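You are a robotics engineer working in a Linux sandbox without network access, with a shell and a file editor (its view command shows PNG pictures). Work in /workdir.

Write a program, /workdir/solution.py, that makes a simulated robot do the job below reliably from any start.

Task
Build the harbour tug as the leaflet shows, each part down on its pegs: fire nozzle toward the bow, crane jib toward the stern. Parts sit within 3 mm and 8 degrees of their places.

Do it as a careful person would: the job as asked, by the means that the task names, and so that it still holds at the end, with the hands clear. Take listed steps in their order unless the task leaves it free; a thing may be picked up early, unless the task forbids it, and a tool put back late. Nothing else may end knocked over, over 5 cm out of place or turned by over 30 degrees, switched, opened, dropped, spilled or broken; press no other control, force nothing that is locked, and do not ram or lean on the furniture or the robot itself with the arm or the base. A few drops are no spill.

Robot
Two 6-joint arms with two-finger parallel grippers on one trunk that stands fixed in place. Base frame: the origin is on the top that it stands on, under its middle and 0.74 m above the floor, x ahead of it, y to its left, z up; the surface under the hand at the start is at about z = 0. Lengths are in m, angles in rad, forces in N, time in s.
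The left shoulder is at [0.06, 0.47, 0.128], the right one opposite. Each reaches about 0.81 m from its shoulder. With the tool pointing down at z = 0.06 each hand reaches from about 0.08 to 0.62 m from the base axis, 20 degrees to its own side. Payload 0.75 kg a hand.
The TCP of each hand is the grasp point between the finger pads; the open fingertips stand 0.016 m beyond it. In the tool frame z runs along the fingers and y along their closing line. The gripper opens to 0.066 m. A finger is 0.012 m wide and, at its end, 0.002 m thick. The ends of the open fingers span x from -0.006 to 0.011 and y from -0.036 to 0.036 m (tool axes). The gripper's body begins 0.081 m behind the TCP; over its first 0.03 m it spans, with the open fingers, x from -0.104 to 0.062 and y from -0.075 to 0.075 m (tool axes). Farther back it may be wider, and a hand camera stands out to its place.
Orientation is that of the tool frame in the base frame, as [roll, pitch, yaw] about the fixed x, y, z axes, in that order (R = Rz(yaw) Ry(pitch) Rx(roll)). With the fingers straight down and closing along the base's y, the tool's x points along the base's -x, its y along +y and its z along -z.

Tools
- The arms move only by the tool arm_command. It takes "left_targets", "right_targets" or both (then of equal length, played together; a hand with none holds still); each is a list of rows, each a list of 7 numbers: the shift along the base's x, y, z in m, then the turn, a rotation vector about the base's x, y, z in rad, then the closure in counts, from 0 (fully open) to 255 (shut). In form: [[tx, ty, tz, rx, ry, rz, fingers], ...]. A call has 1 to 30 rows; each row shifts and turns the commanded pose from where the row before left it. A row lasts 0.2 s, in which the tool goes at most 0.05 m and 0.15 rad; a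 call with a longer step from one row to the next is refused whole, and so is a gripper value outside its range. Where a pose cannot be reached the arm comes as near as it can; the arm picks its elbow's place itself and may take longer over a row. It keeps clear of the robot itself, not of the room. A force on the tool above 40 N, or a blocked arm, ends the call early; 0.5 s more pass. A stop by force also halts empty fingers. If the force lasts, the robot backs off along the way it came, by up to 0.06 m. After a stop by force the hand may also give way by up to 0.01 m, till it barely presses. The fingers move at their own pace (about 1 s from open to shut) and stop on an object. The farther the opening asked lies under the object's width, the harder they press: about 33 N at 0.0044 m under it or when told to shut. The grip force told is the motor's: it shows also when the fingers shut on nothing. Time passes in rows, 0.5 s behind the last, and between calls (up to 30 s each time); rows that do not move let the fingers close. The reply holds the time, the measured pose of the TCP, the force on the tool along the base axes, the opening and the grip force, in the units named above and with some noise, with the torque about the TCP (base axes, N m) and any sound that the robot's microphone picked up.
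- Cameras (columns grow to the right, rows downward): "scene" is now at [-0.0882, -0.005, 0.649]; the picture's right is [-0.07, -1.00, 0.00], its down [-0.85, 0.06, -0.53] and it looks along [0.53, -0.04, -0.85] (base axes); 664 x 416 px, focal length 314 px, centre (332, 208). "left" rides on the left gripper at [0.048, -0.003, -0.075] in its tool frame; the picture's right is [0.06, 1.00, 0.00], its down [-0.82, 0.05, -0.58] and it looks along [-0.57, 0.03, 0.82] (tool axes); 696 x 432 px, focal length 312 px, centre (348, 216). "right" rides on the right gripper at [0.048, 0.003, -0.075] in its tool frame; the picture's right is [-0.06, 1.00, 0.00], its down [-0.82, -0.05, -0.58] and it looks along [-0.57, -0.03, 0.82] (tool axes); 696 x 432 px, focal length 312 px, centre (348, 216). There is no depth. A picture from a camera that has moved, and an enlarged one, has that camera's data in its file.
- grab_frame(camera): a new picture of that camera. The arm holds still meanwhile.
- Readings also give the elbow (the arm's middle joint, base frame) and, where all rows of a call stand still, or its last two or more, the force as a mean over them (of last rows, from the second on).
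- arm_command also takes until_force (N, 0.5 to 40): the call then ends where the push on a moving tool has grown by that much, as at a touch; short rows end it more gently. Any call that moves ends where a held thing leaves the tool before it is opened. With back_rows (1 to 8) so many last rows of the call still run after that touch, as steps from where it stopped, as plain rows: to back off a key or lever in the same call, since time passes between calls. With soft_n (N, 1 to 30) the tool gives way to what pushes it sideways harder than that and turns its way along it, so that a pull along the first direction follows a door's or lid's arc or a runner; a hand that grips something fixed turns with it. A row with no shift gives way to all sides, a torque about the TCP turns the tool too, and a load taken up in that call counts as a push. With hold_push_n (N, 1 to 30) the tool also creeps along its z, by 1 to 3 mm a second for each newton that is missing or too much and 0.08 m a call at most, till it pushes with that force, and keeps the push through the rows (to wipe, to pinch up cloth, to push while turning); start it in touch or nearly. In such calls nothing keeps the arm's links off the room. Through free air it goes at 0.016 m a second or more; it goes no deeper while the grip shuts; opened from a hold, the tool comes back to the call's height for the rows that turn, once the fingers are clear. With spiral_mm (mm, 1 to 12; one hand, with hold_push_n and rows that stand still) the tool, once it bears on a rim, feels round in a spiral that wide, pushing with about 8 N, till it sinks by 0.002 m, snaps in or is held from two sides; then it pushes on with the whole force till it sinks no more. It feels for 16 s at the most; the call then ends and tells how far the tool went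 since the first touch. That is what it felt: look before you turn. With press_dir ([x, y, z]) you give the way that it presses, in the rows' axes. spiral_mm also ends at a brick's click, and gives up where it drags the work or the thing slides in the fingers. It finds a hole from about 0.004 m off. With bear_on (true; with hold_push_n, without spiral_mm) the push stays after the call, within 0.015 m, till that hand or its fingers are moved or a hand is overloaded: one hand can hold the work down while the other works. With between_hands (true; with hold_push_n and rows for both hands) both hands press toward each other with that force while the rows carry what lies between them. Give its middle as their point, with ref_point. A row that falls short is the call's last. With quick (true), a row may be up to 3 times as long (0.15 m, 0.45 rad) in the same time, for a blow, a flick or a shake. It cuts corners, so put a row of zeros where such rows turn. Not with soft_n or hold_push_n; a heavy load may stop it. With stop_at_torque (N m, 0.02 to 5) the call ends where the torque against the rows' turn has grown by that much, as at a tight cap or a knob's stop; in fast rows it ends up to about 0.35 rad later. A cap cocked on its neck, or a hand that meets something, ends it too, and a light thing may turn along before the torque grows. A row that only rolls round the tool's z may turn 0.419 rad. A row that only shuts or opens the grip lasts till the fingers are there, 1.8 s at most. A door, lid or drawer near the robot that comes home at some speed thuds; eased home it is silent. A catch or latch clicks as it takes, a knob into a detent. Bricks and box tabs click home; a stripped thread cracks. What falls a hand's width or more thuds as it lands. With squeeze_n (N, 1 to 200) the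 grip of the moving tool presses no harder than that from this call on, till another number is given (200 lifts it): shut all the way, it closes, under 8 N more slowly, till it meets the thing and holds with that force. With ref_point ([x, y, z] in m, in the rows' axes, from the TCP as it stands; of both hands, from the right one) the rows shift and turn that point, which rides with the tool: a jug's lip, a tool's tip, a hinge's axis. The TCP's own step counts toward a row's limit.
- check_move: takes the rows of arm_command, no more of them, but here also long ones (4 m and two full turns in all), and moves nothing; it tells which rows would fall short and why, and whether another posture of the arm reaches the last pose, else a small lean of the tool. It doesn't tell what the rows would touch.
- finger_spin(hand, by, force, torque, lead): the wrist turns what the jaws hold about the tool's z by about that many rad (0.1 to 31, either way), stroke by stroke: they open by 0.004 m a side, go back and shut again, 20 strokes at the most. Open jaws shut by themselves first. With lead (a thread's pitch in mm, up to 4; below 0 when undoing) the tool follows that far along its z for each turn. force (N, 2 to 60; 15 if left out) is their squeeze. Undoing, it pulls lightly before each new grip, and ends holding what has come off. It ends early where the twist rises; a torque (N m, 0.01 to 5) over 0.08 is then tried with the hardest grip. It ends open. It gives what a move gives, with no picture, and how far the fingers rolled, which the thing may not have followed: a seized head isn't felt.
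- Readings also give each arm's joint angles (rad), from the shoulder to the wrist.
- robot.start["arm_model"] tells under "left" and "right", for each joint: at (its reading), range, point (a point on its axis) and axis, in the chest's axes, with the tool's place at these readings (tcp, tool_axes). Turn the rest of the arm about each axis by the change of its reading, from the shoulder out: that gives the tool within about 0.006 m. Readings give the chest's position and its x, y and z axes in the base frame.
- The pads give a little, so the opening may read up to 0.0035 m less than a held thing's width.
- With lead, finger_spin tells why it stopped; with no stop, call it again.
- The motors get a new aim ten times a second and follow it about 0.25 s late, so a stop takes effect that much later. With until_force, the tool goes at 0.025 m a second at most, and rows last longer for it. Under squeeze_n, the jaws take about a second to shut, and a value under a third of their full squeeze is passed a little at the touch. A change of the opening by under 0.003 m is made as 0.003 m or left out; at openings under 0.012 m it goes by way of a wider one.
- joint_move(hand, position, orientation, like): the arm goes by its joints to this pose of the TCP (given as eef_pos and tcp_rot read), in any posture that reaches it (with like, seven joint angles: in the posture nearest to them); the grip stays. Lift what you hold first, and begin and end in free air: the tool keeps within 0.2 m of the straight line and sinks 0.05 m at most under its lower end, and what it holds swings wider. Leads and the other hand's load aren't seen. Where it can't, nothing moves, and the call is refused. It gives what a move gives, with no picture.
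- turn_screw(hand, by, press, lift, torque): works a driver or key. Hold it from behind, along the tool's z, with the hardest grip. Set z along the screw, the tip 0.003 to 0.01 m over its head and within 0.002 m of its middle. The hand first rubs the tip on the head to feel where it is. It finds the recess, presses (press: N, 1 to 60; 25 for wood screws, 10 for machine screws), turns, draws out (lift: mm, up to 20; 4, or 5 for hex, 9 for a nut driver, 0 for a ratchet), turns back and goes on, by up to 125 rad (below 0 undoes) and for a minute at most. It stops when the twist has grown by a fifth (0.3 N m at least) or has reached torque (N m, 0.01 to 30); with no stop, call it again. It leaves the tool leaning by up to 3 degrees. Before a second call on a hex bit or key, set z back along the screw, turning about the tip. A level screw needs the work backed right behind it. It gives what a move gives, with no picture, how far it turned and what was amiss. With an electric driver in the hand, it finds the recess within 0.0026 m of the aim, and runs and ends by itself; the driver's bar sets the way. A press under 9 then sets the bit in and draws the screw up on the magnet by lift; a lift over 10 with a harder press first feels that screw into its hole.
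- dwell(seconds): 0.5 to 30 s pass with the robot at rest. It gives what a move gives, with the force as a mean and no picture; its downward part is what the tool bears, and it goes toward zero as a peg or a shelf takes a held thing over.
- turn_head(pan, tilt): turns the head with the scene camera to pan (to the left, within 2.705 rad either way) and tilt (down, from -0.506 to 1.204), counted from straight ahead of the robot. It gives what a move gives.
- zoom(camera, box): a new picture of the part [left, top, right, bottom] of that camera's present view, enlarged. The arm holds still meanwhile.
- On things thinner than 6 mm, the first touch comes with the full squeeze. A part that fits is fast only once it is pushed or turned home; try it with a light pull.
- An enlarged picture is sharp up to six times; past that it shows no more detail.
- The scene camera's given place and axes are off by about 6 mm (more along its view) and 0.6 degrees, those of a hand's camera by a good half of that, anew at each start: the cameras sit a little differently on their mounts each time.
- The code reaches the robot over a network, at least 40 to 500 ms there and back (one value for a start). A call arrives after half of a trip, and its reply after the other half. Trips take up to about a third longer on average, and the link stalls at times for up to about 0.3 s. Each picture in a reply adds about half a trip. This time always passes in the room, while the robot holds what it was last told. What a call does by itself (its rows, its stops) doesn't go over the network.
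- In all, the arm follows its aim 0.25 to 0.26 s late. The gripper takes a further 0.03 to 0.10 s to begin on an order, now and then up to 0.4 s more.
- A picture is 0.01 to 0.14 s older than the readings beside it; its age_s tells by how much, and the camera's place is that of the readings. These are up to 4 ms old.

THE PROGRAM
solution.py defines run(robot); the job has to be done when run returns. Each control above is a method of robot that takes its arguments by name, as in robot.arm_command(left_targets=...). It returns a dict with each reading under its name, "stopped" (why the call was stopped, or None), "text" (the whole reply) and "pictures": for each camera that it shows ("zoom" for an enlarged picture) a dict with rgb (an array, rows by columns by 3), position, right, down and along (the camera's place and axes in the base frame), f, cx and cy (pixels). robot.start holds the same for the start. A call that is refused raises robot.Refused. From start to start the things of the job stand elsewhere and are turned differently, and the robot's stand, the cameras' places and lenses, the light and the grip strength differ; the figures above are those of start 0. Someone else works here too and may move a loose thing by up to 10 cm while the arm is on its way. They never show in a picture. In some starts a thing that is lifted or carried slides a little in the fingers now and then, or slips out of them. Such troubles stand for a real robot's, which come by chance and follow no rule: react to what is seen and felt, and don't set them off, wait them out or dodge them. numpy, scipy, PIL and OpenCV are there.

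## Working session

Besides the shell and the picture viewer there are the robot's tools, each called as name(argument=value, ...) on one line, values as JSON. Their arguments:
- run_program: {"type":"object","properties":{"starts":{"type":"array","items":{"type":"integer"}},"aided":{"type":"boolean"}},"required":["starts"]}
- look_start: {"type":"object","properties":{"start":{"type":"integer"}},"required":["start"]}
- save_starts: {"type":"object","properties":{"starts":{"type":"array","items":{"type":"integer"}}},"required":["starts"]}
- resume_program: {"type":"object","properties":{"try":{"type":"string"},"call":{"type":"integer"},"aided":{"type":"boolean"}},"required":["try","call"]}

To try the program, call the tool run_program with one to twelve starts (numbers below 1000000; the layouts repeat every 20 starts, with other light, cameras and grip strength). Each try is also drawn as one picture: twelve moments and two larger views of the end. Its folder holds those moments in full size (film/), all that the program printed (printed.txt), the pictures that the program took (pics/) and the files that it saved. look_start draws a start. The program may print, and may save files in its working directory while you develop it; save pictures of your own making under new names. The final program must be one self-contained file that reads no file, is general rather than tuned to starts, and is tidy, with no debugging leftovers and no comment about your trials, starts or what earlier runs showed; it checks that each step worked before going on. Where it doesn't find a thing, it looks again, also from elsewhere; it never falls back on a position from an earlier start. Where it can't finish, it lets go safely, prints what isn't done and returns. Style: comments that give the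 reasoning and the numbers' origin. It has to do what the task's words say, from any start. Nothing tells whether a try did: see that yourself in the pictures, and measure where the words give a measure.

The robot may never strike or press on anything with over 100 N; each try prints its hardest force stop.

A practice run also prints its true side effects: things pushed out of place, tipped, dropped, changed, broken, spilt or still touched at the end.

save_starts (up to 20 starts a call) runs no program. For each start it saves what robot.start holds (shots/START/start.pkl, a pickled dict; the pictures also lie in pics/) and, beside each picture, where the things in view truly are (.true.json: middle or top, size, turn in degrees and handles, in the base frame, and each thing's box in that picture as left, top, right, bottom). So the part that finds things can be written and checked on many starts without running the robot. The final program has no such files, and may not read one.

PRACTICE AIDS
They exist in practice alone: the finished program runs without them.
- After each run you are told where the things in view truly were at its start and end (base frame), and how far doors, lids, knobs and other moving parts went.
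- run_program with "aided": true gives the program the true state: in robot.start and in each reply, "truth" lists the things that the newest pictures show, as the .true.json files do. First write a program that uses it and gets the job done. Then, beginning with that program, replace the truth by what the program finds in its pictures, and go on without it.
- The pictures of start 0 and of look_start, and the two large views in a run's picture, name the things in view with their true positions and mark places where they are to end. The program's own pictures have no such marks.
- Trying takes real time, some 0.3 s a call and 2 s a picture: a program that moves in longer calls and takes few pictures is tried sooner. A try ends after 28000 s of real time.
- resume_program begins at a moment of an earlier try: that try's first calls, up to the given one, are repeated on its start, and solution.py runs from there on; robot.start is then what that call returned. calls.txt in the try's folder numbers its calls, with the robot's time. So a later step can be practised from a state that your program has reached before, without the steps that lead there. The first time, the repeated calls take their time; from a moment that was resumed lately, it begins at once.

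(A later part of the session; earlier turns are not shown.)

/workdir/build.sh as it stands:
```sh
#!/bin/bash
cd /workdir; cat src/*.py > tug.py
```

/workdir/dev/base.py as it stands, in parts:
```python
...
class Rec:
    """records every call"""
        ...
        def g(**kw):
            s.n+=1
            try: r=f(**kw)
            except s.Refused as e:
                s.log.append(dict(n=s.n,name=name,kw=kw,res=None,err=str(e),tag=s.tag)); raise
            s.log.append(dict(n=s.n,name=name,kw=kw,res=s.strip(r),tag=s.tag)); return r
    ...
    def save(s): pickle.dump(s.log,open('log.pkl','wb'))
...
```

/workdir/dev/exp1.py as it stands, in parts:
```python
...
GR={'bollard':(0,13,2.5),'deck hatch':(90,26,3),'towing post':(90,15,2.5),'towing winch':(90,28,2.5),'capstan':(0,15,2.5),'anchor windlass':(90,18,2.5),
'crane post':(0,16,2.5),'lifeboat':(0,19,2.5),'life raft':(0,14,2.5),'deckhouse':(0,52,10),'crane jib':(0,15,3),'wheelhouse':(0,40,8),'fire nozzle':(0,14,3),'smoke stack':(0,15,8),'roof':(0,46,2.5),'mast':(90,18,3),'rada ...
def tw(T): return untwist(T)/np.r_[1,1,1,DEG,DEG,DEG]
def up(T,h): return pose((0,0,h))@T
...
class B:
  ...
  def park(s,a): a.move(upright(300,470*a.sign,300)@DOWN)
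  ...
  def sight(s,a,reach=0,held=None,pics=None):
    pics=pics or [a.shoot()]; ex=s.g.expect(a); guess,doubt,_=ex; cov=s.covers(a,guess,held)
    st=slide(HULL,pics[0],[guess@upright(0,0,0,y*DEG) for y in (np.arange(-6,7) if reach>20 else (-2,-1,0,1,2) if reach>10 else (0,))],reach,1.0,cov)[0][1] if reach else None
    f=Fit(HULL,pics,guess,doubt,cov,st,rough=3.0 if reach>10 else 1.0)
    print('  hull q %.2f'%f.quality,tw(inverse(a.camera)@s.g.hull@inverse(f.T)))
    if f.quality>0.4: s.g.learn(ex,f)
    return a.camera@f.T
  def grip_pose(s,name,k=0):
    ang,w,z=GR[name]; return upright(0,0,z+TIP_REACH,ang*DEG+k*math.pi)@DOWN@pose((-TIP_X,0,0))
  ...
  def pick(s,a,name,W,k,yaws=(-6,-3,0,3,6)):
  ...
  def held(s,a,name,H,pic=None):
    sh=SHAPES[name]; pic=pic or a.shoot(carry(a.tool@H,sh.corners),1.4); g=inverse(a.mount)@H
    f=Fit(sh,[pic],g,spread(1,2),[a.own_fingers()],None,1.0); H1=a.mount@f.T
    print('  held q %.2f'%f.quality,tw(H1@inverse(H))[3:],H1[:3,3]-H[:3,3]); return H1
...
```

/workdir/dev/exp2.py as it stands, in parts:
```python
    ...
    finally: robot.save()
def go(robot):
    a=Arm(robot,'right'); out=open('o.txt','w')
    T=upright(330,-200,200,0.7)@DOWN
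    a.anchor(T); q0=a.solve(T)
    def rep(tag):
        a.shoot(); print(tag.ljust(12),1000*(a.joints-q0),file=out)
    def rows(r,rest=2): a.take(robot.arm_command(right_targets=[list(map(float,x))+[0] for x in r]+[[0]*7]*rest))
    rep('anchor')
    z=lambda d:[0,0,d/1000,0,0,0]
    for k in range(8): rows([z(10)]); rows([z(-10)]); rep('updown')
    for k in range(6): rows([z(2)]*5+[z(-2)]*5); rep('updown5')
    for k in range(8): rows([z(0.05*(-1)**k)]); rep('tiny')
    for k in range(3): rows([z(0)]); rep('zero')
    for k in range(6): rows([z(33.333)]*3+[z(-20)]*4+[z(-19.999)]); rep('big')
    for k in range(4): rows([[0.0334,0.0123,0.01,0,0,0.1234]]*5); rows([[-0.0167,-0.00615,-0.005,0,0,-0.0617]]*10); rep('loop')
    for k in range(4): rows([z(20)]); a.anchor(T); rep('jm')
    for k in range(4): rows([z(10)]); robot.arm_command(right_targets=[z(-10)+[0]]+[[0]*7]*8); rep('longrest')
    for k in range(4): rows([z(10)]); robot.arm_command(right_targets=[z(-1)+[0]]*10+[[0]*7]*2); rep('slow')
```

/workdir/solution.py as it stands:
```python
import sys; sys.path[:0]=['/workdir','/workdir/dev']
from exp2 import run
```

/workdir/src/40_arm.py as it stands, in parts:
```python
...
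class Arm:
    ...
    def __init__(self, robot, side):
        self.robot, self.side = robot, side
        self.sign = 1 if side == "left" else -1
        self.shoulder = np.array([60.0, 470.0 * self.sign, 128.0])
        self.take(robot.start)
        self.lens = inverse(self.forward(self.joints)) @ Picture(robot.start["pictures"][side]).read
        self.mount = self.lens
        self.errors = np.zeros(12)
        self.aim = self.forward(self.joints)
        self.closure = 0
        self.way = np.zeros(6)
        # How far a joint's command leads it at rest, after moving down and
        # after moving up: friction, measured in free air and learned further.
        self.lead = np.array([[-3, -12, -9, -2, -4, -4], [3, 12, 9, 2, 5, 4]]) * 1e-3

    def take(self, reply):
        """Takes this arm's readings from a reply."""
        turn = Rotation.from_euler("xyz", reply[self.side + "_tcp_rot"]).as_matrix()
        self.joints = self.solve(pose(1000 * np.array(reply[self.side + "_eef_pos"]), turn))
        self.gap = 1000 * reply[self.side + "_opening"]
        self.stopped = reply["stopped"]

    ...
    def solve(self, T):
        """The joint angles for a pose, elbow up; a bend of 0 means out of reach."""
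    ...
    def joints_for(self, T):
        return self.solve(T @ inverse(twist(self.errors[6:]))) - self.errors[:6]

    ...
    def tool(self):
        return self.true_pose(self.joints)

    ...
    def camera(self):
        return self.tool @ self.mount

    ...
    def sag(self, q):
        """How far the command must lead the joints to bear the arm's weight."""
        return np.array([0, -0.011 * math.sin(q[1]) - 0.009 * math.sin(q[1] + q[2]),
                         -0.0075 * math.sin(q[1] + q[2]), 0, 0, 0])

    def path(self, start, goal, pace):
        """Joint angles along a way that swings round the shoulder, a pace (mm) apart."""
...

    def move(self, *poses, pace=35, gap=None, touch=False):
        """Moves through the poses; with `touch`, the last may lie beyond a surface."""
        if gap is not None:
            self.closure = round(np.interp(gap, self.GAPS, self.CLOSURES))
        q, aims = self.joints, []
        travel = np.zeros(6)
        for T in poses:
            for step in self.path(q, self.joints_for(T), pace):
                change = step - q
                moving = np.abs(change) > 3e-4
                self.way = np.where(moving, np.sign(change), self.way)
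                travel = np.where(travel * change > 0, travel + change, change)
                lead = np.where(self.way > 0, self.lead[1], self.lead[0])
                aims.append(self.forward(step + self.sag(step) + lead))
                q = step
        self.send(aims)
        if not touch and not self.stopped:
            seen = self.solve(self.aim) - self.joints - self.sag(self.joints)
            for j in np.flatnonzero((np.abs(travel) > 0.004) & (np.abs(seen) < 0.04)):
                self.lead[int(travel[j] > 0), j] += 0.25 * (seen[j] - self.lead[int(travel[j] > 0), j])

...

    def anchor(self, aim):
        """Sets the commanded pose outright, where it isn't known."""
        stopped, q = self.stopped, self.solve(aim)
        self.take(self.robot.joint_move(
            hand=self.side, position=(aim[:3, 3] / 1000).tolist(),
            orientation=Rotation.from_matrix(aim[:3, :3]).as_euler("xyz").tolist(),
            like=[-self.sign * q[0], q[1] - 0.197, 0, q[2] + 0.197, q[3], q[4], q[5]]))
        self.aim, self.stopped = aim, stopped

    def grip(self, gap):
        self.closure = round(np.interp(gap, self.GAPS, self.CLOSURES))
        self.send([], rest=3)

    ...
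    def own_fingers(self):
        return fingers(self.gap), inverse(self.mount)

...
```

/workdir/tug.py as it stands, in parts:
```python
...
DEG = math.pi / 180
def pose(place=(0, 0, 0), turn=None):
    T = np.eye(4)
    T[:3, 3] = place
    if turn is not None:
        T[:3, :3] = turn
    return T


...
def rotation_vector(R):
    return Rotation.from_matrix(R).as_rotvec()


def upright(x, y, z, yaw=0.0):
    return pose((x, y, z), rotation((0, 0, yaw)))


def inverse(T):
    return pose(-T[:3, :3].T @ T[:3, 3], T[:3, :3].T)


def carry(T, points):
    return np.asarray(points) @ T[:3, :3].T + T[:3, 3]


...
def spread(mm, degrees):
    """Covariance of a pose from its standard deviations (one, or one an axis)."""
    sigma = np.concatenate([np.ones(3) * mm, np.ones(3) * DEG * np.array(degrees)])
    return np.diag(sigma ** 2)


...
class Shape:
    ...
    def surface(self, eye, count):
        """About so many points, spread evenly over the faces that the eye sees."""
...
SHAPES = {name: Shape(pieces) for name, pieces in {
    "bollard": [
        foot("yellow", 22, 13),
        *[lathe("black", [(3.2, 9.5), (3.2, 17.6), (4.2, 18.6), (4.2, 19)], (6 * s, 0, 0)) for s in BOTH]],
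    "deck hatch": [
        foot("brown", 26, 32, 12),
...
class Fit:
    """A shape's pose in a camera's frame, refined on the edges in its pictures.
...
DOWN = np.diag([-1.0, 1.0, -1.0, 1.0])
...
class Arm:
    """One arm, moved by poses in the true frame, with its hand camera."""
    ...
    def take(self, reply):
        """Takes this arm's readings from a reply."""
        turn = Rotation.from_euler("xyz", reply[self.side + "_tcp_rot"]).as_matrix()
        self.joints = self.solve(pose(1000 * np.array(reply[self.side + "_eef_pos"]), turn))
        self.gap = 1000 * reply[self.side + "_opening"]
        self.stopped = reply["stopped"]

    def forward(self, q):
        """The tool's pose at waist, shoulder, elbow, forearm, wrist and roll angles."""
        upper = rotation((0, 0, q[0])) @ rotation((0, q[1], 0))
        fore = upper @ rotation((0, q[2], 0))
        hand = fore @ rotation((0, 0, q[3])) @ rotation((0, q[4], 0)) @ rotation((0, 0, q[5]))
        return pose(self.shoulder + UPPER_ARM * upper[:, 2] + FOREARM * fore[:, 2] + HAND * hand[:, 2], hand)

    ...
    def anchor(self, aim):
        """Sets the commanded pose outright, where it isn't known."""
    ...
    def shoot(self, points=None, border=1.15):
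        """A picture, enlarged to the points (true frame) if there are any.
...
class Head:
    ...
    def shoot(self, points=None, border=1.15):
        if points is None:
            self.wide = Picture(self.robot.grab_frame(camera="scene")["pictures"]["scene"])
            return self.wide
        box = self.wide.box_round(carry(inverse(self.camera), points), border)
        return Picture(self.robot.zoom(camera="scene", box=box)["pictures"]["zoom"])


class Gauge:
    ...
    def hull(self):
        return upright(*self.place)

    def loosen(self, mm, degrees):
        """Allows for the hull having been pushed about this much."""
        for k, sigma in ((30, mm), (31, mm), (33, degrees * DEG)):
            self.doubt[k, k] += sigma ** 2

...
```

run_program(starts=[6], aided=true)

```text
start 6: the program ran to its end; ended at 128 s after 120 calls; force stops 0; side effects: none; picture: runs/009_start6/film.png
truly, at the start (base frame, m): tug hull middle [0.249, -0.117, 0.037], turned -92.0 degrees; deckhouse middle [0.398, 0.092, 0.017], turned -76.0 degrees; towing winch middle [0.313, -0.441, 0.015], turned -110.0 degrees; towing post middle [0.174, 0.135, 0.014], turned -52.0 degrees; deck hatch middle [0.431, -0.543, 0.006], turned -158.0 degrees; anchor windlass middle [0.146, 0.045, 0.012], turned -18.0 degrees; capstan middle [0.289, -0.543, 0.011], turned -8.0 degrees; bollard middle [0.073, 0.05, 0.01], turned 176.0 degrees; bollard middle [0.115, -0.207, 0.01], turned 11.0 degrees; life raft middle [0.422, -0.135, 0.011], turned -177.0 degrees; life raft middle [0.242, 0.197, 0.011], turned 48.0 degrees; lifeboat middle [0.247, -0.506, 0.012], turned 76.0 degrees; crane post middle [0.107, -0.105, 0.022], turned 29.0 degrees; crane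 jib middle [0.332, 0.205, 0.012], turned -137.0 degrees; smoke stack middle [0.081, 0.345, 0.02], turned 48.0 degrees; smoke stack middle [0.436, -0.395, 0.02], turned 126.0 degrees
truly, at the end (base frame, m): tug hull middle [0.249, -0.117, 0.037], turned -92.0 degrees; deckhouse middle [0.398, 0.092, 0.017], turned -76.0 degrees; towing winch middle [0.313, -0.441, 0.015], turned -110.0 degrees; towing post middle [0.174, 0.135, 0.014], turned -52.0 degrees; deck hatch middle [0.431, -0.543, 0.006], turned -158.0 degrees; anchor windlass middle [0.146, 0.045, 0.012], turned -18.0 degrees; capstan middle [0.289, -0.543, 0.011], turned -8.0 degrees; bollard middle [0.073, 0.05, 0.01], turned 176.0 degrees; bollard middle [0.115, -0.207, 0.01], turned 11.0 degrees; life raft middle [0.422, -0.135, 0.011], turned -177.0 degrees; life raft middle [0.242, 0.197, 0.011], turned 48.0 degrees; lifeboat middle [0.247, -0.506, 0.012], turned 76.0 degrees; crane post middle [0.107, -0.105, 0.022], turned 29.0 degrees; crane jib middle [0.332, 0.205, 0.012], turned -137.0 degrees; smoke stack middle [0.081, 0.345, 0.02], turned 48.0 degrees; smoke stack middle [0.436, -0.395, 0.02], turned 126.0 degrees
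```

```bash
cd /workdir && cat runs/009*/o.txt
```

```text
anchor       [-4.4  2.0  1.5  1.6  5.6 -1.7]
updown       [-3.9  2.4  8.9  2.0 -1.1 -1.3]
updown       [-2.2  3.5  3.7  2.0  2.5 -0.1]
updown       [-2.4  4.3  5.6  2.3  1.6 -0.8]
updown       [ 0.1  4.8  0.9  2.2  5.7  2.4]
updown       [-0.1  4.9  4.2  2.3  4.6  2.1]
updown       [-1.6  6.7 -5.9  2.4  8.6  0.6]
updown       [-1.3  6.8  1.9  2.5  6.2  0.8]
updown       [-1.3  7.0  1.6  2.6  7.8  0.9]
updown5      [-1.5  6.9  1.3  2.7  5.3  0.6]
updown5      [-1.5  7.2  1.3  2.7  5.7  0.6]
updown5      [-3.4  7.2 -2.5  2.3  8.5 -1.3]
updown5      [-4.0  8.4 -0.8  3.0  6.7 -1.9]
updown5      [-4.0  8.6 -0.9  3.0  6.0 -1.9]
updown5      [-3.8  8.0  4.7  3.0  3.5 -1.6]
tiny         [-3.9  8.2  5.1  3.0  3.3 -1.6]
tiny         [-3.9  7.9  6.2  3.1  2.8 -1.6]
tiny         [-3.9  8.1  6.4  3.0  2.8 -1.7]
tiny         [-3.9  7.8  6.5  3.2  3.5 -1.8]
tiny         [-3.9  7.9  6.7  3.2  3.4 -1.8]
tiny         [-3.9  8.0  6.9  3.2  3.2 -1.9]
tiny         [-3.7  7.9  7.4  3.3  3.0 -1.7]
tiny         [-3.7  8.0  7.7  3.3  2.8 -1.7]
zero         [-3.7  8.0  7.7  3.3  2.8 -1.7]
zero         [-3.7  8.1  7.9  3.3  2.6 -1.8]
zero         [-3.0  8.8  7.3  2.8  2.4 -1.4]
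big          [ 3.9 21.6  0.2 -1.1  8.0  7.1]
big          [ 1.0 16.4  1.6 -1.3  9.6  3.8]
big          [ 0.5 22.6  1.8 -1.2  4.3  3.2]
big          [-3.5 22.5 -7.9 -1.3  9.2 -0.8]
big          [-1.8 23.1 -6.0 -1.4  7.1  0.8]
big          [ 2.1 17.9  8.2 -1.9 -1.5  4.3]
loop         [ 32.6 -71.0 141.6  -1.1 -40.9 140.9]
loop         [ 35.6 -75.0 149.3  -3.2 -47.4 144.5]
loop         [ 33.9 -74.2 152.5  -0.1 -47.6 150.6]
loop         [ 38.5 -67.4 142.7  -1.6 -45.2 156.8]
jm           [ 1.5  0.8 19.6 -2.2  1.0  5.1]
jm           [ 0.4  3.2  1.1 -2.0  2.4  2.8]
jm           [ 0.3  3.4  2.0 -2.2  2.1  2.7]
jm           [-0.3  3.5  1.6 -2.1  3.3  2.0]
longrest     [-0.6  3.8  6.5 -2.7 -0.6  1.3]
longrest     [ 0.3  4.3  4.3 -2.7  2.0  2.5]
longrest     [-0.4  5.0 -0.9 -2.7  4.6  1.6]
longrest     [-0.0  4.8 11.5 -2.7 -4.9  1.8]
slow         [ 0.2  5.2 -4.3 -2.8  7.1  1.9]
slow         [ 0.2  5.6  3.2 -2.9  1.0  2.2]
slow         [ 0.1  6.5  5.6 -2.9  0.8  1.9]
slow         [-0.2  6.5 -2.5 -2.7  4.2  1.8]
```

```bash
cd /workdir && python3 - <<'EOF'
p='dev/exp2.py'; s=open(p).read()
a=s.index("def go(robot)")
s=s[:a]+'''def go(robot):
    a=Arm(robot,'right'); out=open('o.txt','w'); D={}
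    T=upright(430,-470,150,0.)@DOWN
    def rows(r,rest=2): a.take(robot.arm_command(right_targets=[list(map(float,x))+[0] for x in r]+[[0]*7]*rest))
    a.anchor(upright(330,-470,250,0.)@DOWN)
    for ax,st,n,m in [(1,0.2,30,1),(1,0.6,20,1),(1,2,20,1),(1,6,16,1),(1,0.2,16,10),(2,-0.3,30,1),(2,-1,20,1),(2,-3,16,1),(0,-0.3,30,1),(0,-1,20,1)]:
        a.anchor(T); v=np.zeros(6); v[ax]=st/1000
        rows([v/abs(st)*4]*4); a.shoot(); P=[a.forward(a.joints)]
        for k in range(n):
            rows([v]*m); a.shoot(); P.append(a.forward(a.joints))
        D[ax,st,m]=P; P=np.array(P); e=P[:,:3,3]-T[:3,3]-(np.arange(n+1)*m+16/abs(st))[:,None]*v[:3]*1000
        print(ax,st,m,file=out); print(e.T,file=out)
'''
open(p,'w').write(s)
EOF
```

```text
(no output)
```

run_program(starts=[6], aided=true)

```text
start 6: the program ran to its end; ended at 331 s after 467 calls; force stops 0; side effects: none; picture: runs/010_start6/film.png
truly, at the start (base frame, m): tug hull middle [0.249, -0.117, 0.037], turned -92.0 degrees; deckhouse middle [0.398, 0.092, 0.017], turned -76.0 degrees; towing winch middle [0.313, -0.441, 0.015], turned -110.0 degrees; towing post middle [0.174, 0.135, 0.014], turned -52.0 degrees; deck hatch middle [0.431, -0.543, 0.006], turned -158.0 degrees; anchor windlass middle [0.146, 0.045, 0.012], turned -18.0 degrees; capstan middle [0.289, -0.543, 0.011], turned -8.0 degrees; bollard middle [0.073, 0.05, 0.01], turned 176.0 degrees; bollard middle [0.115, -0.207, 0.01], turned 11.0 degrees; life raft middle [0.422, -0.135, 0.011], turned -177.0 degrees; life raft middle [0.242, 0.197, 0.011], turned 48.0 degrees; lifeboat middle [0.247, -0.506, 0.012], turned 76.0 degrees; crane post middle [0.107, -0.105, 0.022], turned 29.0 degrees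; crane jib middle [0.332, 0.205, 0.012], turned -137.0 degrees; smoke stack middle [0.081, 0.345, 0.02], turned 48.0 degrees; smoke stack middle [0.436, -0.395, 0.02], turned 126.0 degrees
truly, at the end (base frame, m): tug hull middle [0.249, -0.117, 0.037], turned -92.0 degrees; deckhouse middle [0.398, 0.092, 0.017], turned -76.0 degrees; towing winch middle [0.313, -0.441, 0.015], turned -110.0 degrees; towing post middle [0.174, 0.135, 0.014], turned -52.0 degrees; deck hatch middle [0.431, -0.543, 0.006], turned -158.0 degrees; anchor windlass middle [0.146, 0.045, 0.012], turned -18.0 degrees; capstan middle [0.289, -0.543, 0.011], turned -8.0 degrees; bollard middle [0.073, 0.05, 0.01], turned 176.0 degrees; bollard middle [0.115, -0.207, 0.01], turned 11.0 degrees; life raft middle [0.422, -0.135, 0.011], turned -177.0 degrees; life raft middle [0.242, 0.197, 0.011], turned 48.0 degrees; lifeboat middle [0.247, -0.506, 0.012], turned 76.0 degrees; crane post middle [0.107, -0.105, 0.022], turned 29.0 degrees; crane jib middle [0.332, 0.205, 0.012], turned -137.0 degrees; smoke stack middle [0.081, 0.345, 0.02], turned 48.0 degrees; smoke stack middle [0.436, -0.395, 0.02], turned 126.0 degrees
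```

```bash
cd /workdir && cat runs/010*/o.txt
```

```text
1 0.2 1
[[-4.1 -4.0 -3.7 -3.8 -3.8 -3.6 -3.5 -3.5 -3.4 -3.3 -3.2 -3.0 -3.0 -2.9 -2.7 -2.7 -2.7 -2.7 -2.5 -2.5 -2.5 -2.5 -2.8 -2.7 -2.7 -2.7 -2.7 -2.7 -2.8 -2.8 -2.8]
 [-1.0 -1.1 -1.2 -0.2 -0.4 -0.6 -0.7  0.3  0.2  0.0 -0.2 -0.4 -0.6 -0.7 -1.0 -1.2 -1.3 -1.5 -0.6 -0.8 -1.0 -1.1 -0.4 -0.5 -0.6 -0.8 -1.0 -1.2 -1.4 -1.5 -1.0]
 [-5.6 -5.4 -5.4 -5.5 -5.5 -5.5 -5.3 -5.1 -5.0 -4.9 -4.9 -4.8 -4.7 -4.7 -4.8 -4.8 -4.7 -4.7 -4.9 -4.9 -4.9 -4.9 -4.9 -4.9 -5.0 -5.0 -4.9 -4.9 -4.9 -5.0 -4.9]]
1 0.6 1
[[-2.3 -2.2 -2.0 -1.9 -1.9 -1.8 -2.1 -2.2 -2.2 -2.3 -2.3 -2.3 -2.3 -2.4 -2.4 -2.3 -2.3 -2.4 -2.5 -2.3 -2.2]
 [-0.6  0.0  0.4 -0.1 -0.7 -1.3 -0.7 -0.3 -0.9 -0.6 -1.2 -0.8 -1.4 -1.1 -0.5 -0.0 -0.6 -0.3 -0.9 -0.5 -1.1]
 [-5.0 -4.8 -4.9 -4.9 -4.9 -4.9 -4.8 -5.0 -5.1 -5.1 -5.1 -5.5 -5.5 -5.1 -5.4 -5.3 -5.4 -5.4 -5.5 -5.4 -5.4]]
1 2 1
[[-1.8 -1.9 -2.0 -2.3 -2.4 -2.4 -2.5 -2.7 -2.9 -2.9 -2.8 -2.7 -3.0 -3.3 -2.8 -2.8 -2.9 -3.0 -3.1 -2.8 -2.9]
 [-0.4 -1.6 -1.5 -1.5 -0.1 -1.1 -1.0 -0.9 -0.9 -1.0 -1.9 -2.4 -1.1 -1.0 -0.6 -1.1 -1.0 -1.2 -1.6 -1.6 -2.0]
 [-5.4 -5.5 -5.7 -5.5 -5.4 -5.5 -5.6 -5.5 -5.4 -5.7 -5.7 -5.6 -5.6 -5.5 -5.5 -5.3 -5.0 -4.9 -4.8 -5.9 -5.6]]
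1 6 1
[[-1.7 -1.7 -2.4 -2.9 -3.3 -3.7 -4.3 -3.1 -2.8 -3.0 -3.4 -2.7 -3.6 -3.7 -4.3 -4.5 -3.4]
 [-1.0 -1.3 -0.9 -0.4 -1.2 -2.1 -1.8 -2.4 -2.2 -1.1 -0.3 -1.6 -2.0 -1.9 -2.3 -2.4 -2.0]
 [-7.8 -7.7 -7.6 -7.7 -7.6 -7.6 -7.4 -6.3 -6.0 -5.8 -5.6 -5.2 -6.2 -6.0 -7.0 -7.0 -5.8]]
1 0.2 10
[[-0.9 -1.1 -1.5 -1.3 -1.4 -1.6 -1.7 -1.8 -2.0 -2.1 -2.2 -2.0 -2.0 -2.6 -2.3 -2.5 -2.3]
 [-1.0 -1.7 -0.8 -1.0 -1.2 -1.0 -0.7 -0.5 -0.9 -1.3 -0.7 -0.5 -0.3 -0.4 -1.7 -0.9 -1.3]
 [-8.9 -9.5 -9.1 -8.9 -8.5 -8.4 -8.0 -7.9 -7.5 -7.1 -7.3 -6.9 -6.6 -6.3 -6.1 -6.2 -5.7]]
2 -0.3 1
[[-0.2 -0.3 -0.3 -0.4 -0.5 -0.6 -0.6 -0.9 -0.9 -0.9 -1.0 -0.9 -1.1 -1.2 -1.5 -1.5 -1.7 -1.1 -1.1 -1.2 -1.3 -1.5 -1.6 -1.8 -1.6 -1.5 -1.9 -2.0 -1.9 -2.0 -1.8]
 [ 0.1  0.1 -0.0 -0.0 -0.0 -0.1 -0.1  0.0  0.0  0.0  0.0 -0.1 -0.1 -0.1 -0.2 -0.2 -0.2 -0.1 -0.2 -0.2 -0.3 -0.4 -0.4 -0.4 -0.4 -0.5 -0.5 -0.5 -0.5 -0.5 -0.6]
 [-1.6 -1.6 -2.1 -2.1 -2.1 -2.1 -2.3 -2.3 -2.3 -2.5 -2.4 -2.3 -2.2 -2.2 -2.4 -2.3 -2.2 -2.1 -2.1 -2.0 -2.0 -2.0 -2.2 -2.2 -2.0 -2.1 -2.7 -2.6 -2.6 -2.4 -3.0]]
2 -1 1
[[-1.4 -1.4 -1.2 -1.3 -1.5 -1.0 -0.4 -0.5 -1.7 -1.6 -0.7 -0.6 -1.7 -1.9 -1.5 -0.9 -0.8 -1.3 -0.8 -0.5 -0.5]
 [-0.4 -0.4 -0.5 -0.5 -0.5 -0.6 -0.5 -0.3 -0.5 -0.5 -0.3 -0.3 -0.3 -0.4 -0.3 -0.5 -0.4 -0.4 -0.3 -0.5 -0.5]
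 [-4.1 -3.4 -3.3 -3.5 -2.7 -1.9 -1.8 -1.6 -2.3 -1.5 -1.5 -1.2 -1.7 -1.3 -1.5 -1.4 -1.2 -1.4 -2.0 -2.3 -1.8]]
2 -3 1
[[-0.8 -1.1 -0.9 -0.9 -0.9 -0.8 -1.1 -0.6 -0.3 -0.5 -0.8 -0.7 -0.9 -1.0 -1.0 -1.1 -0.9]
 [-0.5 -0.4 -0.6 -0.8 -0.6 -0.6 -0.4 -0.7 -0.7 -0.5 -0.7 -0.6 -0.5 -0.6 -0.7 -0.4 -0.5]
 [-3.0 -2.5 -0.8  0.5 -0.5  0.1 -0.6 -0.1  0.5 -0.5 -0.4 -0.4 -0.8 -0.8 -1.2 -0.8 -0.5]]
0 -0.3 1
[[-0.4 -0.2 -0.1 -0.4 -1.1 -0.9 -1.4 -1.2 -1.0 -0.9 -0.7 -0.6 -0.4 -0.2 -0.6 -0.5 -1.1 -1.0 -0.8 -0.6 -0.6 -0.2 -0.0 -0.1  0.2 -0.0 -0.1 -0.4 -0.2  0.1  0.3]
 [-0.4 -0.4 -0.4 -0.6 -0.5 -0.5 -0.6 -0.6 -0.6 -0.6 -0.5 -0.5 -0.5 -0.5 -0.5 -0.5 -0.5 -0.5 -0.5 -0.5 -0.4 -0.4 -0.4 -0.3 -0.4 -0.4 -0.3 -0.2 -0.2 -0.2 -0.2]
 [-8.8 -8.9 -8.8 -8.1 -8.6 -8.6 -8.0 -8.0 -8.0 -8.0 -7.9 -7.6 -7.6 -7.6 -8.0 -8.0 -8.3 -8.3 -8.3 -8.3 -7.6 -7.6 -7.7 -7.9 -7.9 -8.0 -8.1 -7.9 -7.9 -7.8 -7.8]]
0 -1 1
[[-1.5 -0.6 -0.7 -0.4  0.3 -0.4 -0.1 -0.1 -0.2  0.0  0.1 -0.6 -0.3  0.2 -0.2  0.1  0.2 -0.4 -0.3  0.3 -0.5]
 [-0.3 -0.2 -0.0  0.0  0.1 -0.2  0.0  0.0 -0.1  0.2  0.0  0.1  0.1  0.1 -0.2  0.1  0.1  0.2  0.1 -0.1 -0.4]
 [-7.9 -8.2 -8.4 -7.8 -7.3 -7.6 -7.8 -7.9 -7.9 -8.1 -7.5 -7.2 -7.3 -7.2 -6.8 -7.8 -7.3 -7.1 -6.6 -6.1 -6.7]]
```

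```bash
cd /workdir && python3 - <<'EOF'
p='src/40_arm.py'; s=open(p).read()
a=s.index("    def move(self"); b=s.index("    def anchor(self")
s=s[:a]+'''    def lag(self):
        """By how much the command leads each joint, beyond what bears the weight."""
        return self.solve(self.aim) - self.joints - self.sag(self.joints)

    def learn_lag(self):
        """Takes up what the last move in free air showed of the joints' friction."""
        lag, joints = self.lag(), np.arange(6)
        way = (self.travel > 0).astype(int)
        miss = np.clip(lag - self.lead[way, joints], -0.02, 0.02)
        self.lead[way, joints] += 0.15 * miss * (np.abs(self.travel) > 0.02)
        self.bias = np.where(self.travel != 0, lag - self.lead[way, joints],
                             np.clip(self.bias, lag - self.lead[1], lag - self.lead[0]))
        self.travel = np.zeros(6)

    def move(self, *poses, pace=35, gap=None, touch=False):
        """Moves through the poses; with `touch`, the last may lie beyond a surface.

        Each joint's command leads it by its friction, in the way that it goes.
        What the last move was off by holds for some 30 mm of way.
        """
        if self.free:
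            self.learn_lag()
        if gap is not None:
            self.closure = round(np.interp(gap, self.GAPS, self.CLOSURES))
        q, lag, aims = self.joints, self.lag(), []
        for T in poses:
            for step in self.path(q, self.joints_for(T), pace):
                change = np.where(np.abs(step - q) > 4e-4, step - q, 0)
                self.bias *= math.exp(-np.linalg.norm(change[:3]) * 400 / 30)
                self.travel = np.where(self.travel * change >= 0, self.travel + change, change)
                lag = np.where(change == 0, lag, np.where(change > 0, self.lead[1], self.lead[0]) + self.bias)
                aims.append(self.forward(step + self.sag(step) + lag))
                q = step
        self.free = self.send(aims) and not touch
        if not self.free:
            self.travel = np.zeros(6)
        return not self.stopped

    def send(self, aims, rest=2):
        """Sends the rows that lead through these commanded poses, then rests."""
        rows = []
        for T in aims:
            step = np.append((T[:3, 3] - self.aim[:3, 3]) / 1000, rotation_vector(T[:3, :3] @ self.aim[:3, :3].T))
            parts = math.ceil(max(np.linalg.norm(step[:3]) / 0.049, np.linalg.norm(step[3:]) / 0.149, 1))
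            rows += [(step / parts).tolist() + [self.closure]] * parts
            self.aim = T
        rows += [[0.0] * 6 + [self.closure]] * rest
        for first in range(0, len(rows), 30):
            self.take(self.robot.arm_command(**{self.side + "_targets": rows[first:first + 30]}))
            if self.stopped:
                # The robot has set its command to where the arm stands.
                self.aim, self.adrift = self.forward(self.joints), True
                return False
        return True

'''+s[b:]
s=s.replace("        self.way = np.zeros(6)\n","        self.free = self.adrift = False\n        self.travel, self.bias = np.zeros(6), np.zeros(6)\n")
s=s.replace("[[-3, -12, -9, -2, -4, -4], [3, 12, 9, 2, 5, 4]]","[[-2.0, -8, -8, -2, -4, -3], [2, 8, 8, 2, 5, 3]]")
s=s.replace('''        self.stopped = reply["stopped"]''','''        self.stopped = reply["stopped"] or ("out of reach" if "out of reach" in reply["text"] else None)
        self.text = reply["text"]''')
s=s.replace("        stopped, q = self.stopped, self.solve(aim)","        q = self.solve(aim)")
s=s.replace("        self.aim, self.stopped = aim, stopped","        self.aim, self.adrift, self.free = aim, False, False")
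open(p,'w').write(s)
EOF
./build.sh
cat > dev/exp3.py <<'EOF'
from exp1 import *
import exp1
def run(robot0):
    robot=Rec(robot0)
    try: go(robot)
    finally: robot.save()
def go(robot):
    b=B(robot); L,R=b.arms
    truth=robot.start['truth']; P=[(t['name'],upright(1000*t['centre'][0],1000*t['centre'][1],0,t['yaw']*DEG)@pose((-SHAPES[t['name']].middle[0],0,0)),0) for t in truth if t['name'] in SHAPES]
    jobs=[('bollard',(-140,44,0),R,(0,0)),('bollard',(-140,-44,0),L,(0,0)),('deck hatch',(-158,0,0),R,(0,0)),('towing post',(-114,0,0),L,(0,0)),('towing winch',(-70,0,0),R,(0,0)),('capstan',(168,0,0),R,(1.2,0)),('crane post',(-60,48,0),R,(0,1.2)),('lifeboat',(-70,-48,0),R,(0,2.5)),('life raft',(30,48,0),R,(-2,0))]
    for name,at,a,off in jobs:
        W=min([p[1] for p in P if p[0]==name],key=lambda W:np.linalg.norm(W[:2,3]-a.shoulder[:2])); robot.tag=name
        k=min((0,1),key=lambda k:abs(a.joints_for(W@b.grip_pose(name,k))[5]))
        W,H,k=b.pick(a,name,W,k)
        k=min((0,1),key=lambda k:abs(a.joints_for(b.g.hull@upright(*at,k*math.pi)@inverse(H))[5])); seat=upright(*at,k*math.pi)
        S=b.g.hull@seat; T=lambda h:up(S@pose((*off,0)),h)@inverse(H)
        a.move(T(100),T(35)); b.g.loosen(0.5,0.2)
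        wide=a.shoot(); zoom=a.shoot(carry(S,[(-45,-45,0),(45,45,0),(45,-45,0),(-45,45,0)]),1.0)
        H=b.held(a,name,H); Hull=b.sight(a,0,(SHAPES[name],H),[wide,zoom]); S=Hull@seat
        def err(tag):
            pic=a.shoot(carry(a.tool@H,SHAPES[name].corners),1.4); e=tw(inverse(S)@a.tool@H); r=robot.log[-2]['res']
            print('   ',tag,e,r.get(a.side+'_mean force'),[l for l in a.text.split('\n') if 'heard' in l],a.stopped); return e,pic
        a.move(T(15),pace=10); err('15')
        for i in range(4):
            a.move(T(9.5),pace=10); e,pic=err('9.5')
            if np.abs(e[:2]-off).max()<0.5: break
        for h in (4.5,0,-3,-8,-16):
            a.move(T(h),pace=2.5,touch=True); e,pic=err(str(h)); 
            if h in(4.5,-16): b.held(a,name,H,pic)
            if h==0 and e[2]>5: off=(0,0); a.move(T(11)); err('11'); a.move(T(9)); err('9'); a.move(T(4),touch=True); err('4')
        a.move(up(a.tool,0.5),touch=True); err('relax')
        a.grip(min(66,GR[name][1]+10)); a.send([],1); a.move(up(T(0),15),up(T(0),35),pace=10); a.grip(66); a.send([],2)
        b.built.append((name,seat)); b.g.loosen(0.5,0.2); Hull=b.sight(a); pic=a.shoot(carry(Hull@seat,SHAPES[name].corners),1.5)
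        f=Fit(SHAPES[name],[pic],inverse(a.camera)@Hull@seat,spread(2,3),[a.own_fingers()]); print('  RESULT q %.2f'%f.quality,tw(inverse(Hull@seat)@a.camera@f.T))
        a.move(up(a.tool,100)); b.park(a)
    print(L.lead*1000,R.lead*1000)
    for c in ([[0,-0.12,-0.2,0,0,0,0]],[[-0.22,-0.125,-0.28,0,0,0,0]],[[0.6,0,0,0,0,0,0]]):
        r=robot.check_move(left_targets=c); print({k:v for k,v in r.items() if k!='pictures'})
EOF
sed -i 's/exp2/exp3/' solution.py
```

```text
(no output)
```

run_program(starts=[6], aided=true)

```text
start 6: the program ran to its end; ended at 499 s after 428 calls; force stops 1, the hardest at 40 N; side effects: none; picture: runs/011_start6/film.png
truly, at the start (base frame, m): tug hull middle [0.249, -0.117, 0.037], turned -92.0 degrees; deckhouse middle [0.398, 0.092, 0.017], turned -76.0 degrees; towing winch middle [0.313, -0.441, 0.015], turned -110.0 degrees; towing post middle [0.174, 0.135, 0.014], turned -52.0 degrees; deck hatch middle [0.431, -0.543, 0.006], turned -158.0 degrees; anchor windlass middle [0.146, 0.045, 0.012], turned -18.0 degrees; capstan middle [0.289, -0.543, 0.011], turned -8.0 degrees; bollard middle [0.073, 0.05, 0.01], turned 176.0 degrees; bollard middle [0.115, -0.207, 0.01], turned 11.0 degrees; life raft middle [0.422, -0.135, 0.011], turned -177.0 degrees; life raft middle [0.242, 0.197, 0.011], turned 48.0 degrees; lifeboat middle [0.247, -0.506, 0.012], turned 76.0 degrees; crane post middle [0.107, -0.105, 0.022], turned 29.0 degrees; crane jib middle [0.332, 0.205, 0.012], turned -137.0 degrees; smoke stack middle [0.081, 0.345, 0.02], turned 48.0 degrees; smoke stack middle [0.436, -0.395, 0.02], turned 126.0 degrees
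truly, at the end (base frame, m): tug hull middle [0.25, -0.117, 0.037], turned -92.0 degrees; deckhouse middle [0.398, 0.092, 0.017], turned -76.0 degrees; towing winch middle [0.252, -0.047, 0.081], turned -92.0 degrees; towing post middle [0.254, -0.003, 0.08], turned 88.0 degrees; deck hatch middle [0.255, 0.041, 0.072], turned -92.0 degrees; anchor windlass middle [0.146, 0.045, 0.012], turned -18.0 degrees; capstan middle [0.244, -0.264, 0.074], turned -7.0 degrees; bollard middle [0.211, 0.025, 0.076], turned 87.0 degrees; bollard middle [0.299, 0.022, 0.076], turned 88.0 degrees; life raft middle [0.297, -0.148, 0.077], turned -92.0 degrees; life raft middle [0.242, 0.197, 0.011], turned 48.0 degrees; lifeboat middle [0.204, -0.045, 0.078], turned 88.0 degrees; crane post middle [0.3, -0.059, 0.088], turned 88.0 degrees; crane jib middle [0.332, 0.205, 0.012], turned -137.0 degrees; smoke stack middle [0.081, 0.345, 0.02], turned 48.0 degrees; smoke stack middle [0.436, -0.395, 0.02], turned 126.0 degrees
 and 0.0 rad; no clear posture reaches the last pose from here)', 'left hand would fall short': 'row 1 (row 1: joint 5 at its end (1 is at the shoulder); short by 0.358 m and 0.0 rad; no clear posture reaches the last pose from here)', 'truth': [{'name': 'tug hull', 'centre': [0.25, -0.117, 0.037], 'size': [0.38, 0.132, 0.073], 'yaw': -92.0, 'tilt': 0, 'foot_top_z': [0.0, 0.073]}, {'name': 'deckhouse', 'centre': [0.398, 0.092, 0.017], 'size': [0.13, 0.052, 0.033], 'yaw': -76.0, 'tilt': 0, 'foot_top_z': [0.0, 0.033]}, {'name': 'towing winch', 'centre': [0.252, -0.047, 0.081], 'size': [0.028, 0.044, 0.03], 'yaw': -92.0, 'tilt': 0, 'foot_top_z': [0.066, 0.096]}, {'name': 'towing post', 'centre': [0.254, -0.003, 0.08], 'size': [0.015, 0.038, 0.028], 'yaw': 88.0, 'tilt':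 0, 'foot_top_z': [0.066, 0.094]}, {'name': 'deck hatch', 'centre': [0.255, 0.041, 0.072], 'size': [0.026, 0.032, 0.012], 'yaw': -92.0, 'tilt': 0, 'foot_top_z': [0.066, 0.078]}, {'name': 'anchor windlass', 'centre': [0.146, 0.045, 0.012], 'size': [0.018, 0.036, 0.023], 'yaw': -18.0, 'tilt': 0, 'foot_top_z': [0.0, 0.023]}, {'name': 'capstan', 'centre': [0.244, -0.264, 0.074], 'size': [0.015, 0.015, 0.022], 'yaw': -7.0, 'tilt': 93, 'foot_top_z': [0.063, 0.084]}, {'name': 'bollard', 'centre': [0.211, 0.025, 0.076], 'size': [0.022, 0.013, 0.019], 'yaw': 87.0, 'tilt': 0, 'foot_top_z': [0.066, 0.085]}, {'name': 'bollard', 'centre': [0.299, 0.022, 0.076], 'size': [0.022, 0.013, 0.019], 'yaw': 88.0, 'tilt': 0, 'foot_top_z': [0.066, 0.085]}, {'name': 'life raft', 'centre': [0.297, -0.148, 0.077], 'size': [0.026, 0.014, 0.022], 'yaw': -92.0, 'tilt': 0, 'foot_top_z': [0.066, 0.088]}, {'name': 'life raft', 'centre': [0.242, 0.197, 0.011], 'size': [0.026, 0.014, 0.022], 'yaw': 48.0, 'tilt': 0, 'foot_top_z': [0.0, 0.022]}, {'name': 'lifeboat', 'centre': [0.204, -0.045, 0.078], 'size': [0.046, 0.019, 0.023], 'yaw': 88.0, 'tilt': 0, 'foot_top_z': [0.066, 0.089]}, {'name': 'crane post', 'centre': [0.3, -0.059, 0.088], 'size': [0.02, 0.016, 0.043], 'yaw': 88.0, 'tilt': 0, 'foot_top_z': [0.066, 0.109]}, {'name': 'crane jib', 'centre': [0.332, 0.205, 0.012], 'size': [0.064, 0.015, 0.024], 'yaw': -137.0, 'tilt': 0, 'foot_top_z': [0.0, 0.024]}, {'name': 'smoke stack', 'centre': [0.081, 0.345, 0.02], 'size': [0.02, 0.015, 0.04], 'yaw': 48.0, 'tilt': 0, 'foot_top_z': [0.0, 0.04]}, {'name': 'smoke stack', 'centre': [0.436, -0.395, 0.02], 'size': [0.02, 0.015, 0.04], 'yaw': 126.0, 'tilt': 0, 'foot_top_z': [0.0, 0.04]}]}
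```

```bash
cd /workdir && tail -n +15 runs/011*/printed.txt | head -125 | cut -c1-150
```

```text
bollard seen q 0.74 [ 114.37 -206.73    0.53] yaw 11.0 tilt 0.03
  at grasp [ 0.   -0.47  1.12 -0.01 -0.09  0.24] 2
  gap 12.1
  held q 0.73 [0.09 0.3  0.21] [-0.29 -0.04  0.17]
  held q 0.75 [0.16 0.04 0.13] [ 0.   -0.03 -0.04]
  hull q 0.65 [ 0.89 -0.04 -0.02  0.02 -0.17 -0.1 ]
    15 [-0.64 -0.27 12.81  0.01  0.3  -0.03] [7.81, 15.97, 1.13] [] None
    9.5 [-1.05  1.1   7.12  0.06  0.4   0.07] [6.28, 13.37, 0.49] [] None
    9.5 [ 3.12 -0.5  13.98 -0.31 -0.69  0.08] [-0.77, -1.8, -3.83] [] None
    9.5 [ 0.17 -0.68 10.63  0.12 -0.13  0.08] [5.48, 11.98, 0.74] [] None
    9.5 [ 0.06 -0.92 10.58 -0.02 -0.06  0.08] [4.89, 9.74, 0.9] [] None
    4.5 [-0.51  0.24  5.18 -0.07 -0.06  0.  ] [7.17, 13.95, 2.33] [] None
  held q 0.74 [-0.08 -0.08 -0.04] [ 0.01  0.   -0.02]
    0 [-0.62  0.23  1.69 -0.18 -0.07 -0.03] [1.21, 2.74, 3.71] [] None
    -3 [-0.22  0.16  0.64 -0.16 -0.13 -0.05] [4.37, 9.08, 11.62] [] None
    -8 [ 0.32 -0.07  0.55 -0.21 -0.27 -0.01] [1.76, 4.07, 14.94] [] None
    -16 [ 0.38  0.03  0.22 -0.51 -1.1  -0.03] [0.14, 0.3, 20.38] [] None
  held q 0.76 [-0.15  0.82 -0.11] [ 0.09  0.03 -0.08]
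    relax [ 0.43 -0.05  0.19 -0.49 -1.07 -0.03] [-4.96, -10.09, 10.99] [] None
  hull q 0.72 [ 0.03  0.14  0.2   0.2  -0.09 -0.04]
  RESULT q 0.77 [ 0.06 -0.15  0.47 -0.11  0.32  0.12]
bollard seen q 0.74 [73.51 49.5   0.36] yaw 175.7 tilt 0.04
  at grasp [-0.34  0.67 -0.12 -0.22 -0.02 -0.03] 0
  gap 12.1
  held q 0.74 [ 0.12  0.14 -0.25] [-0.42  0.02  0.07]
  held q 0.72 [0.18 0.21 0.16] [ 0.05 -0.02  0.06]
  hull q 0.52 [ 0.84  0.48 -0.02 -0.01 -0.24 -0.1 ]
    15 [ 0.14 -0.91 15.65 -0.03 -0.02  0.13] [0.91, -1.75, 3.22] [] None
    9.5 [-0.65  0.83 10.4   0.05 -0.08 -0.06] [0.73, -1.42, 3.15] [] None
    9.5 [ 0.15  0.6   9.55  0.06 -0.14 -0.07] [1.87, -6.67, -0.32] [] None
    9.5 [-0.12 -0.39  8.86  0.02  0.11 -0.04] [2.8, -9.76, 0.43] [] None
    4.5 [-0.22 -0.64  6.58 -0.25  0.11  0.  ] [0.98, -1.87, 8.73] [] None
  held q 0.72 [-0.04  0.01 -0.02] [ 0.03  0.   -0.04]
    0 [-0.23 -0.17  0.77 -0.18 -0.02  0.05] [0.93, -0.92, 6.27] [] None
    -3 [-0.26 -0.17  0.78 -0.18 -0.    0.05] [-0.01, 1.22, 10.03] [] None
    -8 [-0.23 -0.29  0.87 -0.24  0.23  0.1 ] [-0.61, 0.19, 16.59] [] None
    -16 [-0.61 -0.54  0.59 -0.39  0.98  0.17] [-2.75, 6.39, 25.55] [] None
  held q 0.72 [ 0.51  0.98 -0.03] [ 0.17 -0.07 -0.23]
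    relax [-0.4  -0.47  2.67 -0.22  0.85  0.04] [-2.93, 8.04, -3.6] [] None
  hull q 0.71 [-0.23 -0.39 -0.16 -0.08 -0.08 -0.1 ]
  RESULT q 0.73 [ 0.52  0.16  0.85  0.26  0.21 -0.68]
deck hatch seen q 0.77 [ 427.42 -544.08    0.23] yaw -158.4 tilt 0.07
  at grasp [ 0.69 -1.55  2.9   0.19  0.    0.04] 2
  gap 25.0
  held q 0.80 [0.18 0.1  0.29] [-0.63 -0.06  0.16]
  held q 0.79 [0.06 0.11 0.01] [ 0.02 -0.02 -0.03]
  hull q 0.62 [-0.18 -0.13  0.02  0.25 -0.   -0.03]
    15 [ 0.73 -0.34 13.85 -0.08 -0.01  0.01] [2.09, 5.05, 2.75] [] None
    9.5 [-0.92  0.1  13.5   0.02  0.34 -0.02] [1.15, 1.23, 2.97] [] None
    9.5 [-1.47  0.19  8.91  0.04  0.38 -0.02] [0.84, 2.06, 3.16] [] None
    9.5 [ 0.72  0.37  8.84  0.13 -0.2  -0.01] [-1.95, -5.14, -0.87] [] None
    9.5 [ 1.04 -0.53  9.85 -0.13 -0.31 -0.04] [-4.55, -12.63, -2.39] [] None
    4.5 [ 0.18 -0.68  2.62 -0.01 -0.14 -0.03] [3.16, 7.99, 3.05] [] None
  held q 0.80 [-0.11 -0.03 -0.05] [-0.01  0.02 -0.  ]
    0 [ 0.07 -0.65  0.53  0.01 -0.04  0.04] [3.52, 11.31, 8.84] [] None
    -3 [ 0.17 -0.89  0.38 -0.03  0.15  0.04] [-0.22, -0.96, 7.28] [] None
    -8 [ 0.2  -0.89  0.38 -0.03  0.19  0.05] [1.79, 4.4, 15.13] [] None
    -16 [ 0.12 -0.69  0.42  0.09  0.7   0.05] [-0.94, -2.03, 21.15] [] None
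  held q 0.81 [-0.12 -0.02 -0.07] [-0.03  0.01  0.02]
    relax [ 0.17 -0.71  0.41  0.07  0.67  0.05] [-4.33, -10.56, 9.53] [] None
  hull q 0.70 [ 0.01 -0.16 -0.03  0.14  0.04 -0.04]
  RESULT q 0.77 [ 0.13 -0.51  0.25 -0.36  0.05  0.26]
towing post seen q 0.63 [173.71 134.86   0.13] yaw -52.0 tilt 0.11
  at grasp [ 0.13  0.04 -0.09 -0.29 -0.13 -0.03] 1
  gap 14.0
  held q 0.63 [ 0.24  0.06 -0.08] [ 0.99  0.   -0.23]
  held q 0.69 [-0.02  0.   -0.08] [ 0.04  0.02 -0.13]
  hull q 0.56 [-0.74 -0.31  0.49  0.02  0.03  0.1 ]
    15 [-0.06 -0.24 15.95 -0.07 -0.05  0.15] [0.77, -2.07, 3.25] [] None
    9.5 [-0.04  0.07  9.04  0.08 -0.11 -0.32] [0.33, -1.94, 3.21] [] None
    4.5 [-0.12 -0.26  5.5   0.23  0.2  -0.06] [0.75, -2.1, 4.7] [] None
  held q 0.65 [-0.04 -0.01 -0.01] [ 0.01  0.01 -0.01]
    0 [-0.1  -0.39  0.43  0.23 -0.15  0.01] [-0.74, 1.9, 4.56] [] None
    -3 [-0.23 -0.55 -0.07  0.06  0.17  0.01] [3.32, -8.58, 4.81] [] None
    -8 [-0.06 -0.49 -0.26 -0.12  0.49  0.01] [0.34, -1.36, 16.12] [] None
    -16 [-0.21 -0.62 -0.32 -0.33  0.83 -0.01] [-3.47, 8.83, 21.08] [] None
  held q 0.67 [-0.35  0.52  0.02] [ 0.05  0.07 -0.05]
    relax [-0.3  -0.72 -0.19 -0.18  0.17 -0.07] [-5.73, 14.32, 12.47] [] None
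  hull q 0.68 [-0.38 -0.16  0.44  0.1   0.06  0.05]
  RESULT q 0.62 [-0.28 -0.27 -0.07  0.21  0.13 -0.19]
towing winch seen q 0.65 [ 309.3  -441.71    0.02] yaw -110.4 tilt 0.14
  at grasp [ 0.51 -0.28 -0.74 -0.38 -0.34 -0.15] 2
  gap 26.9
  held q 0.67 [0.27 0.43 0.15] [-0.26 -0.08 -0.13]
  held q 0.67 [-0.05  0.07  0.04] [-0.02  0.03  0.02]
  hull q 0.49 [ 0.89  0.21  0.16  0.08 -0.    0.02]
    15 [-0.37 -0.24 13.9  -0.14 -0.15 -0.07] [0.5, 1.18, 3.14] [] None
    9.5 [-0.05  0.03  9.18 -0.05 -0.17 -0.04] [0.77, 2.03, 2.53] [] None
    4.5 [ 0.38  0.28  2.75  0.09  0.19 -0.04] [1.67, 4.98, 2.54] [] None
  held q 0.67 [-0.03 -0.03 -0.02] [-0.   -0.   -0.01]
    0 [-0.41  0.4   2.09  0.17  0.4   0.02] [-0.74, -0.37, 4.38] [] None
    -3 [-0.28  0.72  0.16  0.29  0.62  0.04] [1.41, 3.57, 11.06] [] None
    -8 [-0.63  0.68 -0.07  0.39  0.77  0.07] [-0.93, -0.47, 16.43] [] None
    -16 [-0.76  0.71 -0.17  0.58  1.37  0.06] [-3.6, -8.09, 23.54] [] None
  held q 0.69 [ 1.02  0.92 -0.  ] [ 0.11 -0.18 -0.23]
    relax [-0.7   0.76  0.05  0.61  1.4   0.04] [2.09, 4.97, 1.53] [] None
  hull q 0.63 [-0.04  0.01 -0.15  0.11 -0.   -0.02]
  RESULT q 0.69 [-0.22  0.26  0.15 -0.37  0.11  0.03]
capstan seen q 0.71 [ 284.82 -543.1     1.17] yaw -19.8 tilt 0.04
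  at grasp [ 0.21  1.43 -0.14  0.06 -0.11 -0.08] 2
  gap 14.0
  held q 0.76 [-0.32 -0.16  0.17] [0.11 0.   0.41]
  held q 0.77 [-0.03 -0.04  0.16] [-0.05  0.02  0.02]
  hull q 0.53 [-0.37  0.09 -0.98 -0.09  0.04 -0.11]
    15 [ 0.64  0.37 14.77  0.14  0.03 -0.21] [0.37, 0.84, 3.25] [] None
    9.5 [ 0.33 -0.85 10.27 -0.08  0.19  0.09] [0.51, 0.48, 3.59] [] None
    9.5 [ 0.9  -0.16  9.46  0.08  0.08  0.1 ] [1.07, 0.64, 3.47] [] None
    4.5 [ 2.2  -0.83  7.73 -0.19 -0.24  0.02] [-0.12, -1.2, 13.35] [] None
  held q 0.73 [-0.56  4.87  0.17] [ 0.61  0.06 -0.13]
    0 [ 5.4  -1.07  4.52 -0.35 -1.07 -0.05] [-3.16, -1.43, 17.99] [] None
    -3 [ 6.51 -0.46  2.62 -0.49 -1.04  0.08] [-3.43, 0.58, 18.7] [] None
    -8 [ 7.29 -0.81  1.84 -0.71 -1.29  0.06] [-4.89, -1.07, 29.14] [] None
    -16 [11.57 -1.65 -1.59 -1.42 -2.24  0.3 ] [-8.13, -2.39, 37.34] [] stopped in row 10 (right hand): the force on the tool passed its limit at 40 N 
  held q 0.22 [ 0.05 -1.39 -0.07] [1.76 0.24 0.44]
    relax [14.33 -3.11  2.   -1.69 -2.56  0.42] [0.39, 0.24, -4.51] [] None
  hull q 0.77 [ 0.26 -0.01 -0.17 -0.16 -0.    0.04]
  RESULT q 0.18 [ 2.02 -2.49  0.6  -4.1  -2.59  0.25]
crane post seen q 0.73 [ 105.93 -105.19    0.59] yaw 28.7 tilt 0.03
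  at grasp [ 0.44 -0.14  0.36  0.17 -0.04  0.05] 2
  gap 15.2
  held q 0.70 [-0.26  0.21  0.09] [-0.35 -0.01  0.31]
  held q 0.71 [-0.05 -0.08 -0.04] [-0.06  0.03  0.03]
  hull q 0.61 [ 0.42  0.61  0.31  0.03 -0.08 -0.05]
    15 [ 1.77  0.92 16.86 -0.17 -0.36 -0.07] [0.49, 1.34, 2.97] [] None
    9.5 [-0.07  0.13 10.71 -0.32  0.11  0.02] [0.46, 1.6, 3.41] [] None
```

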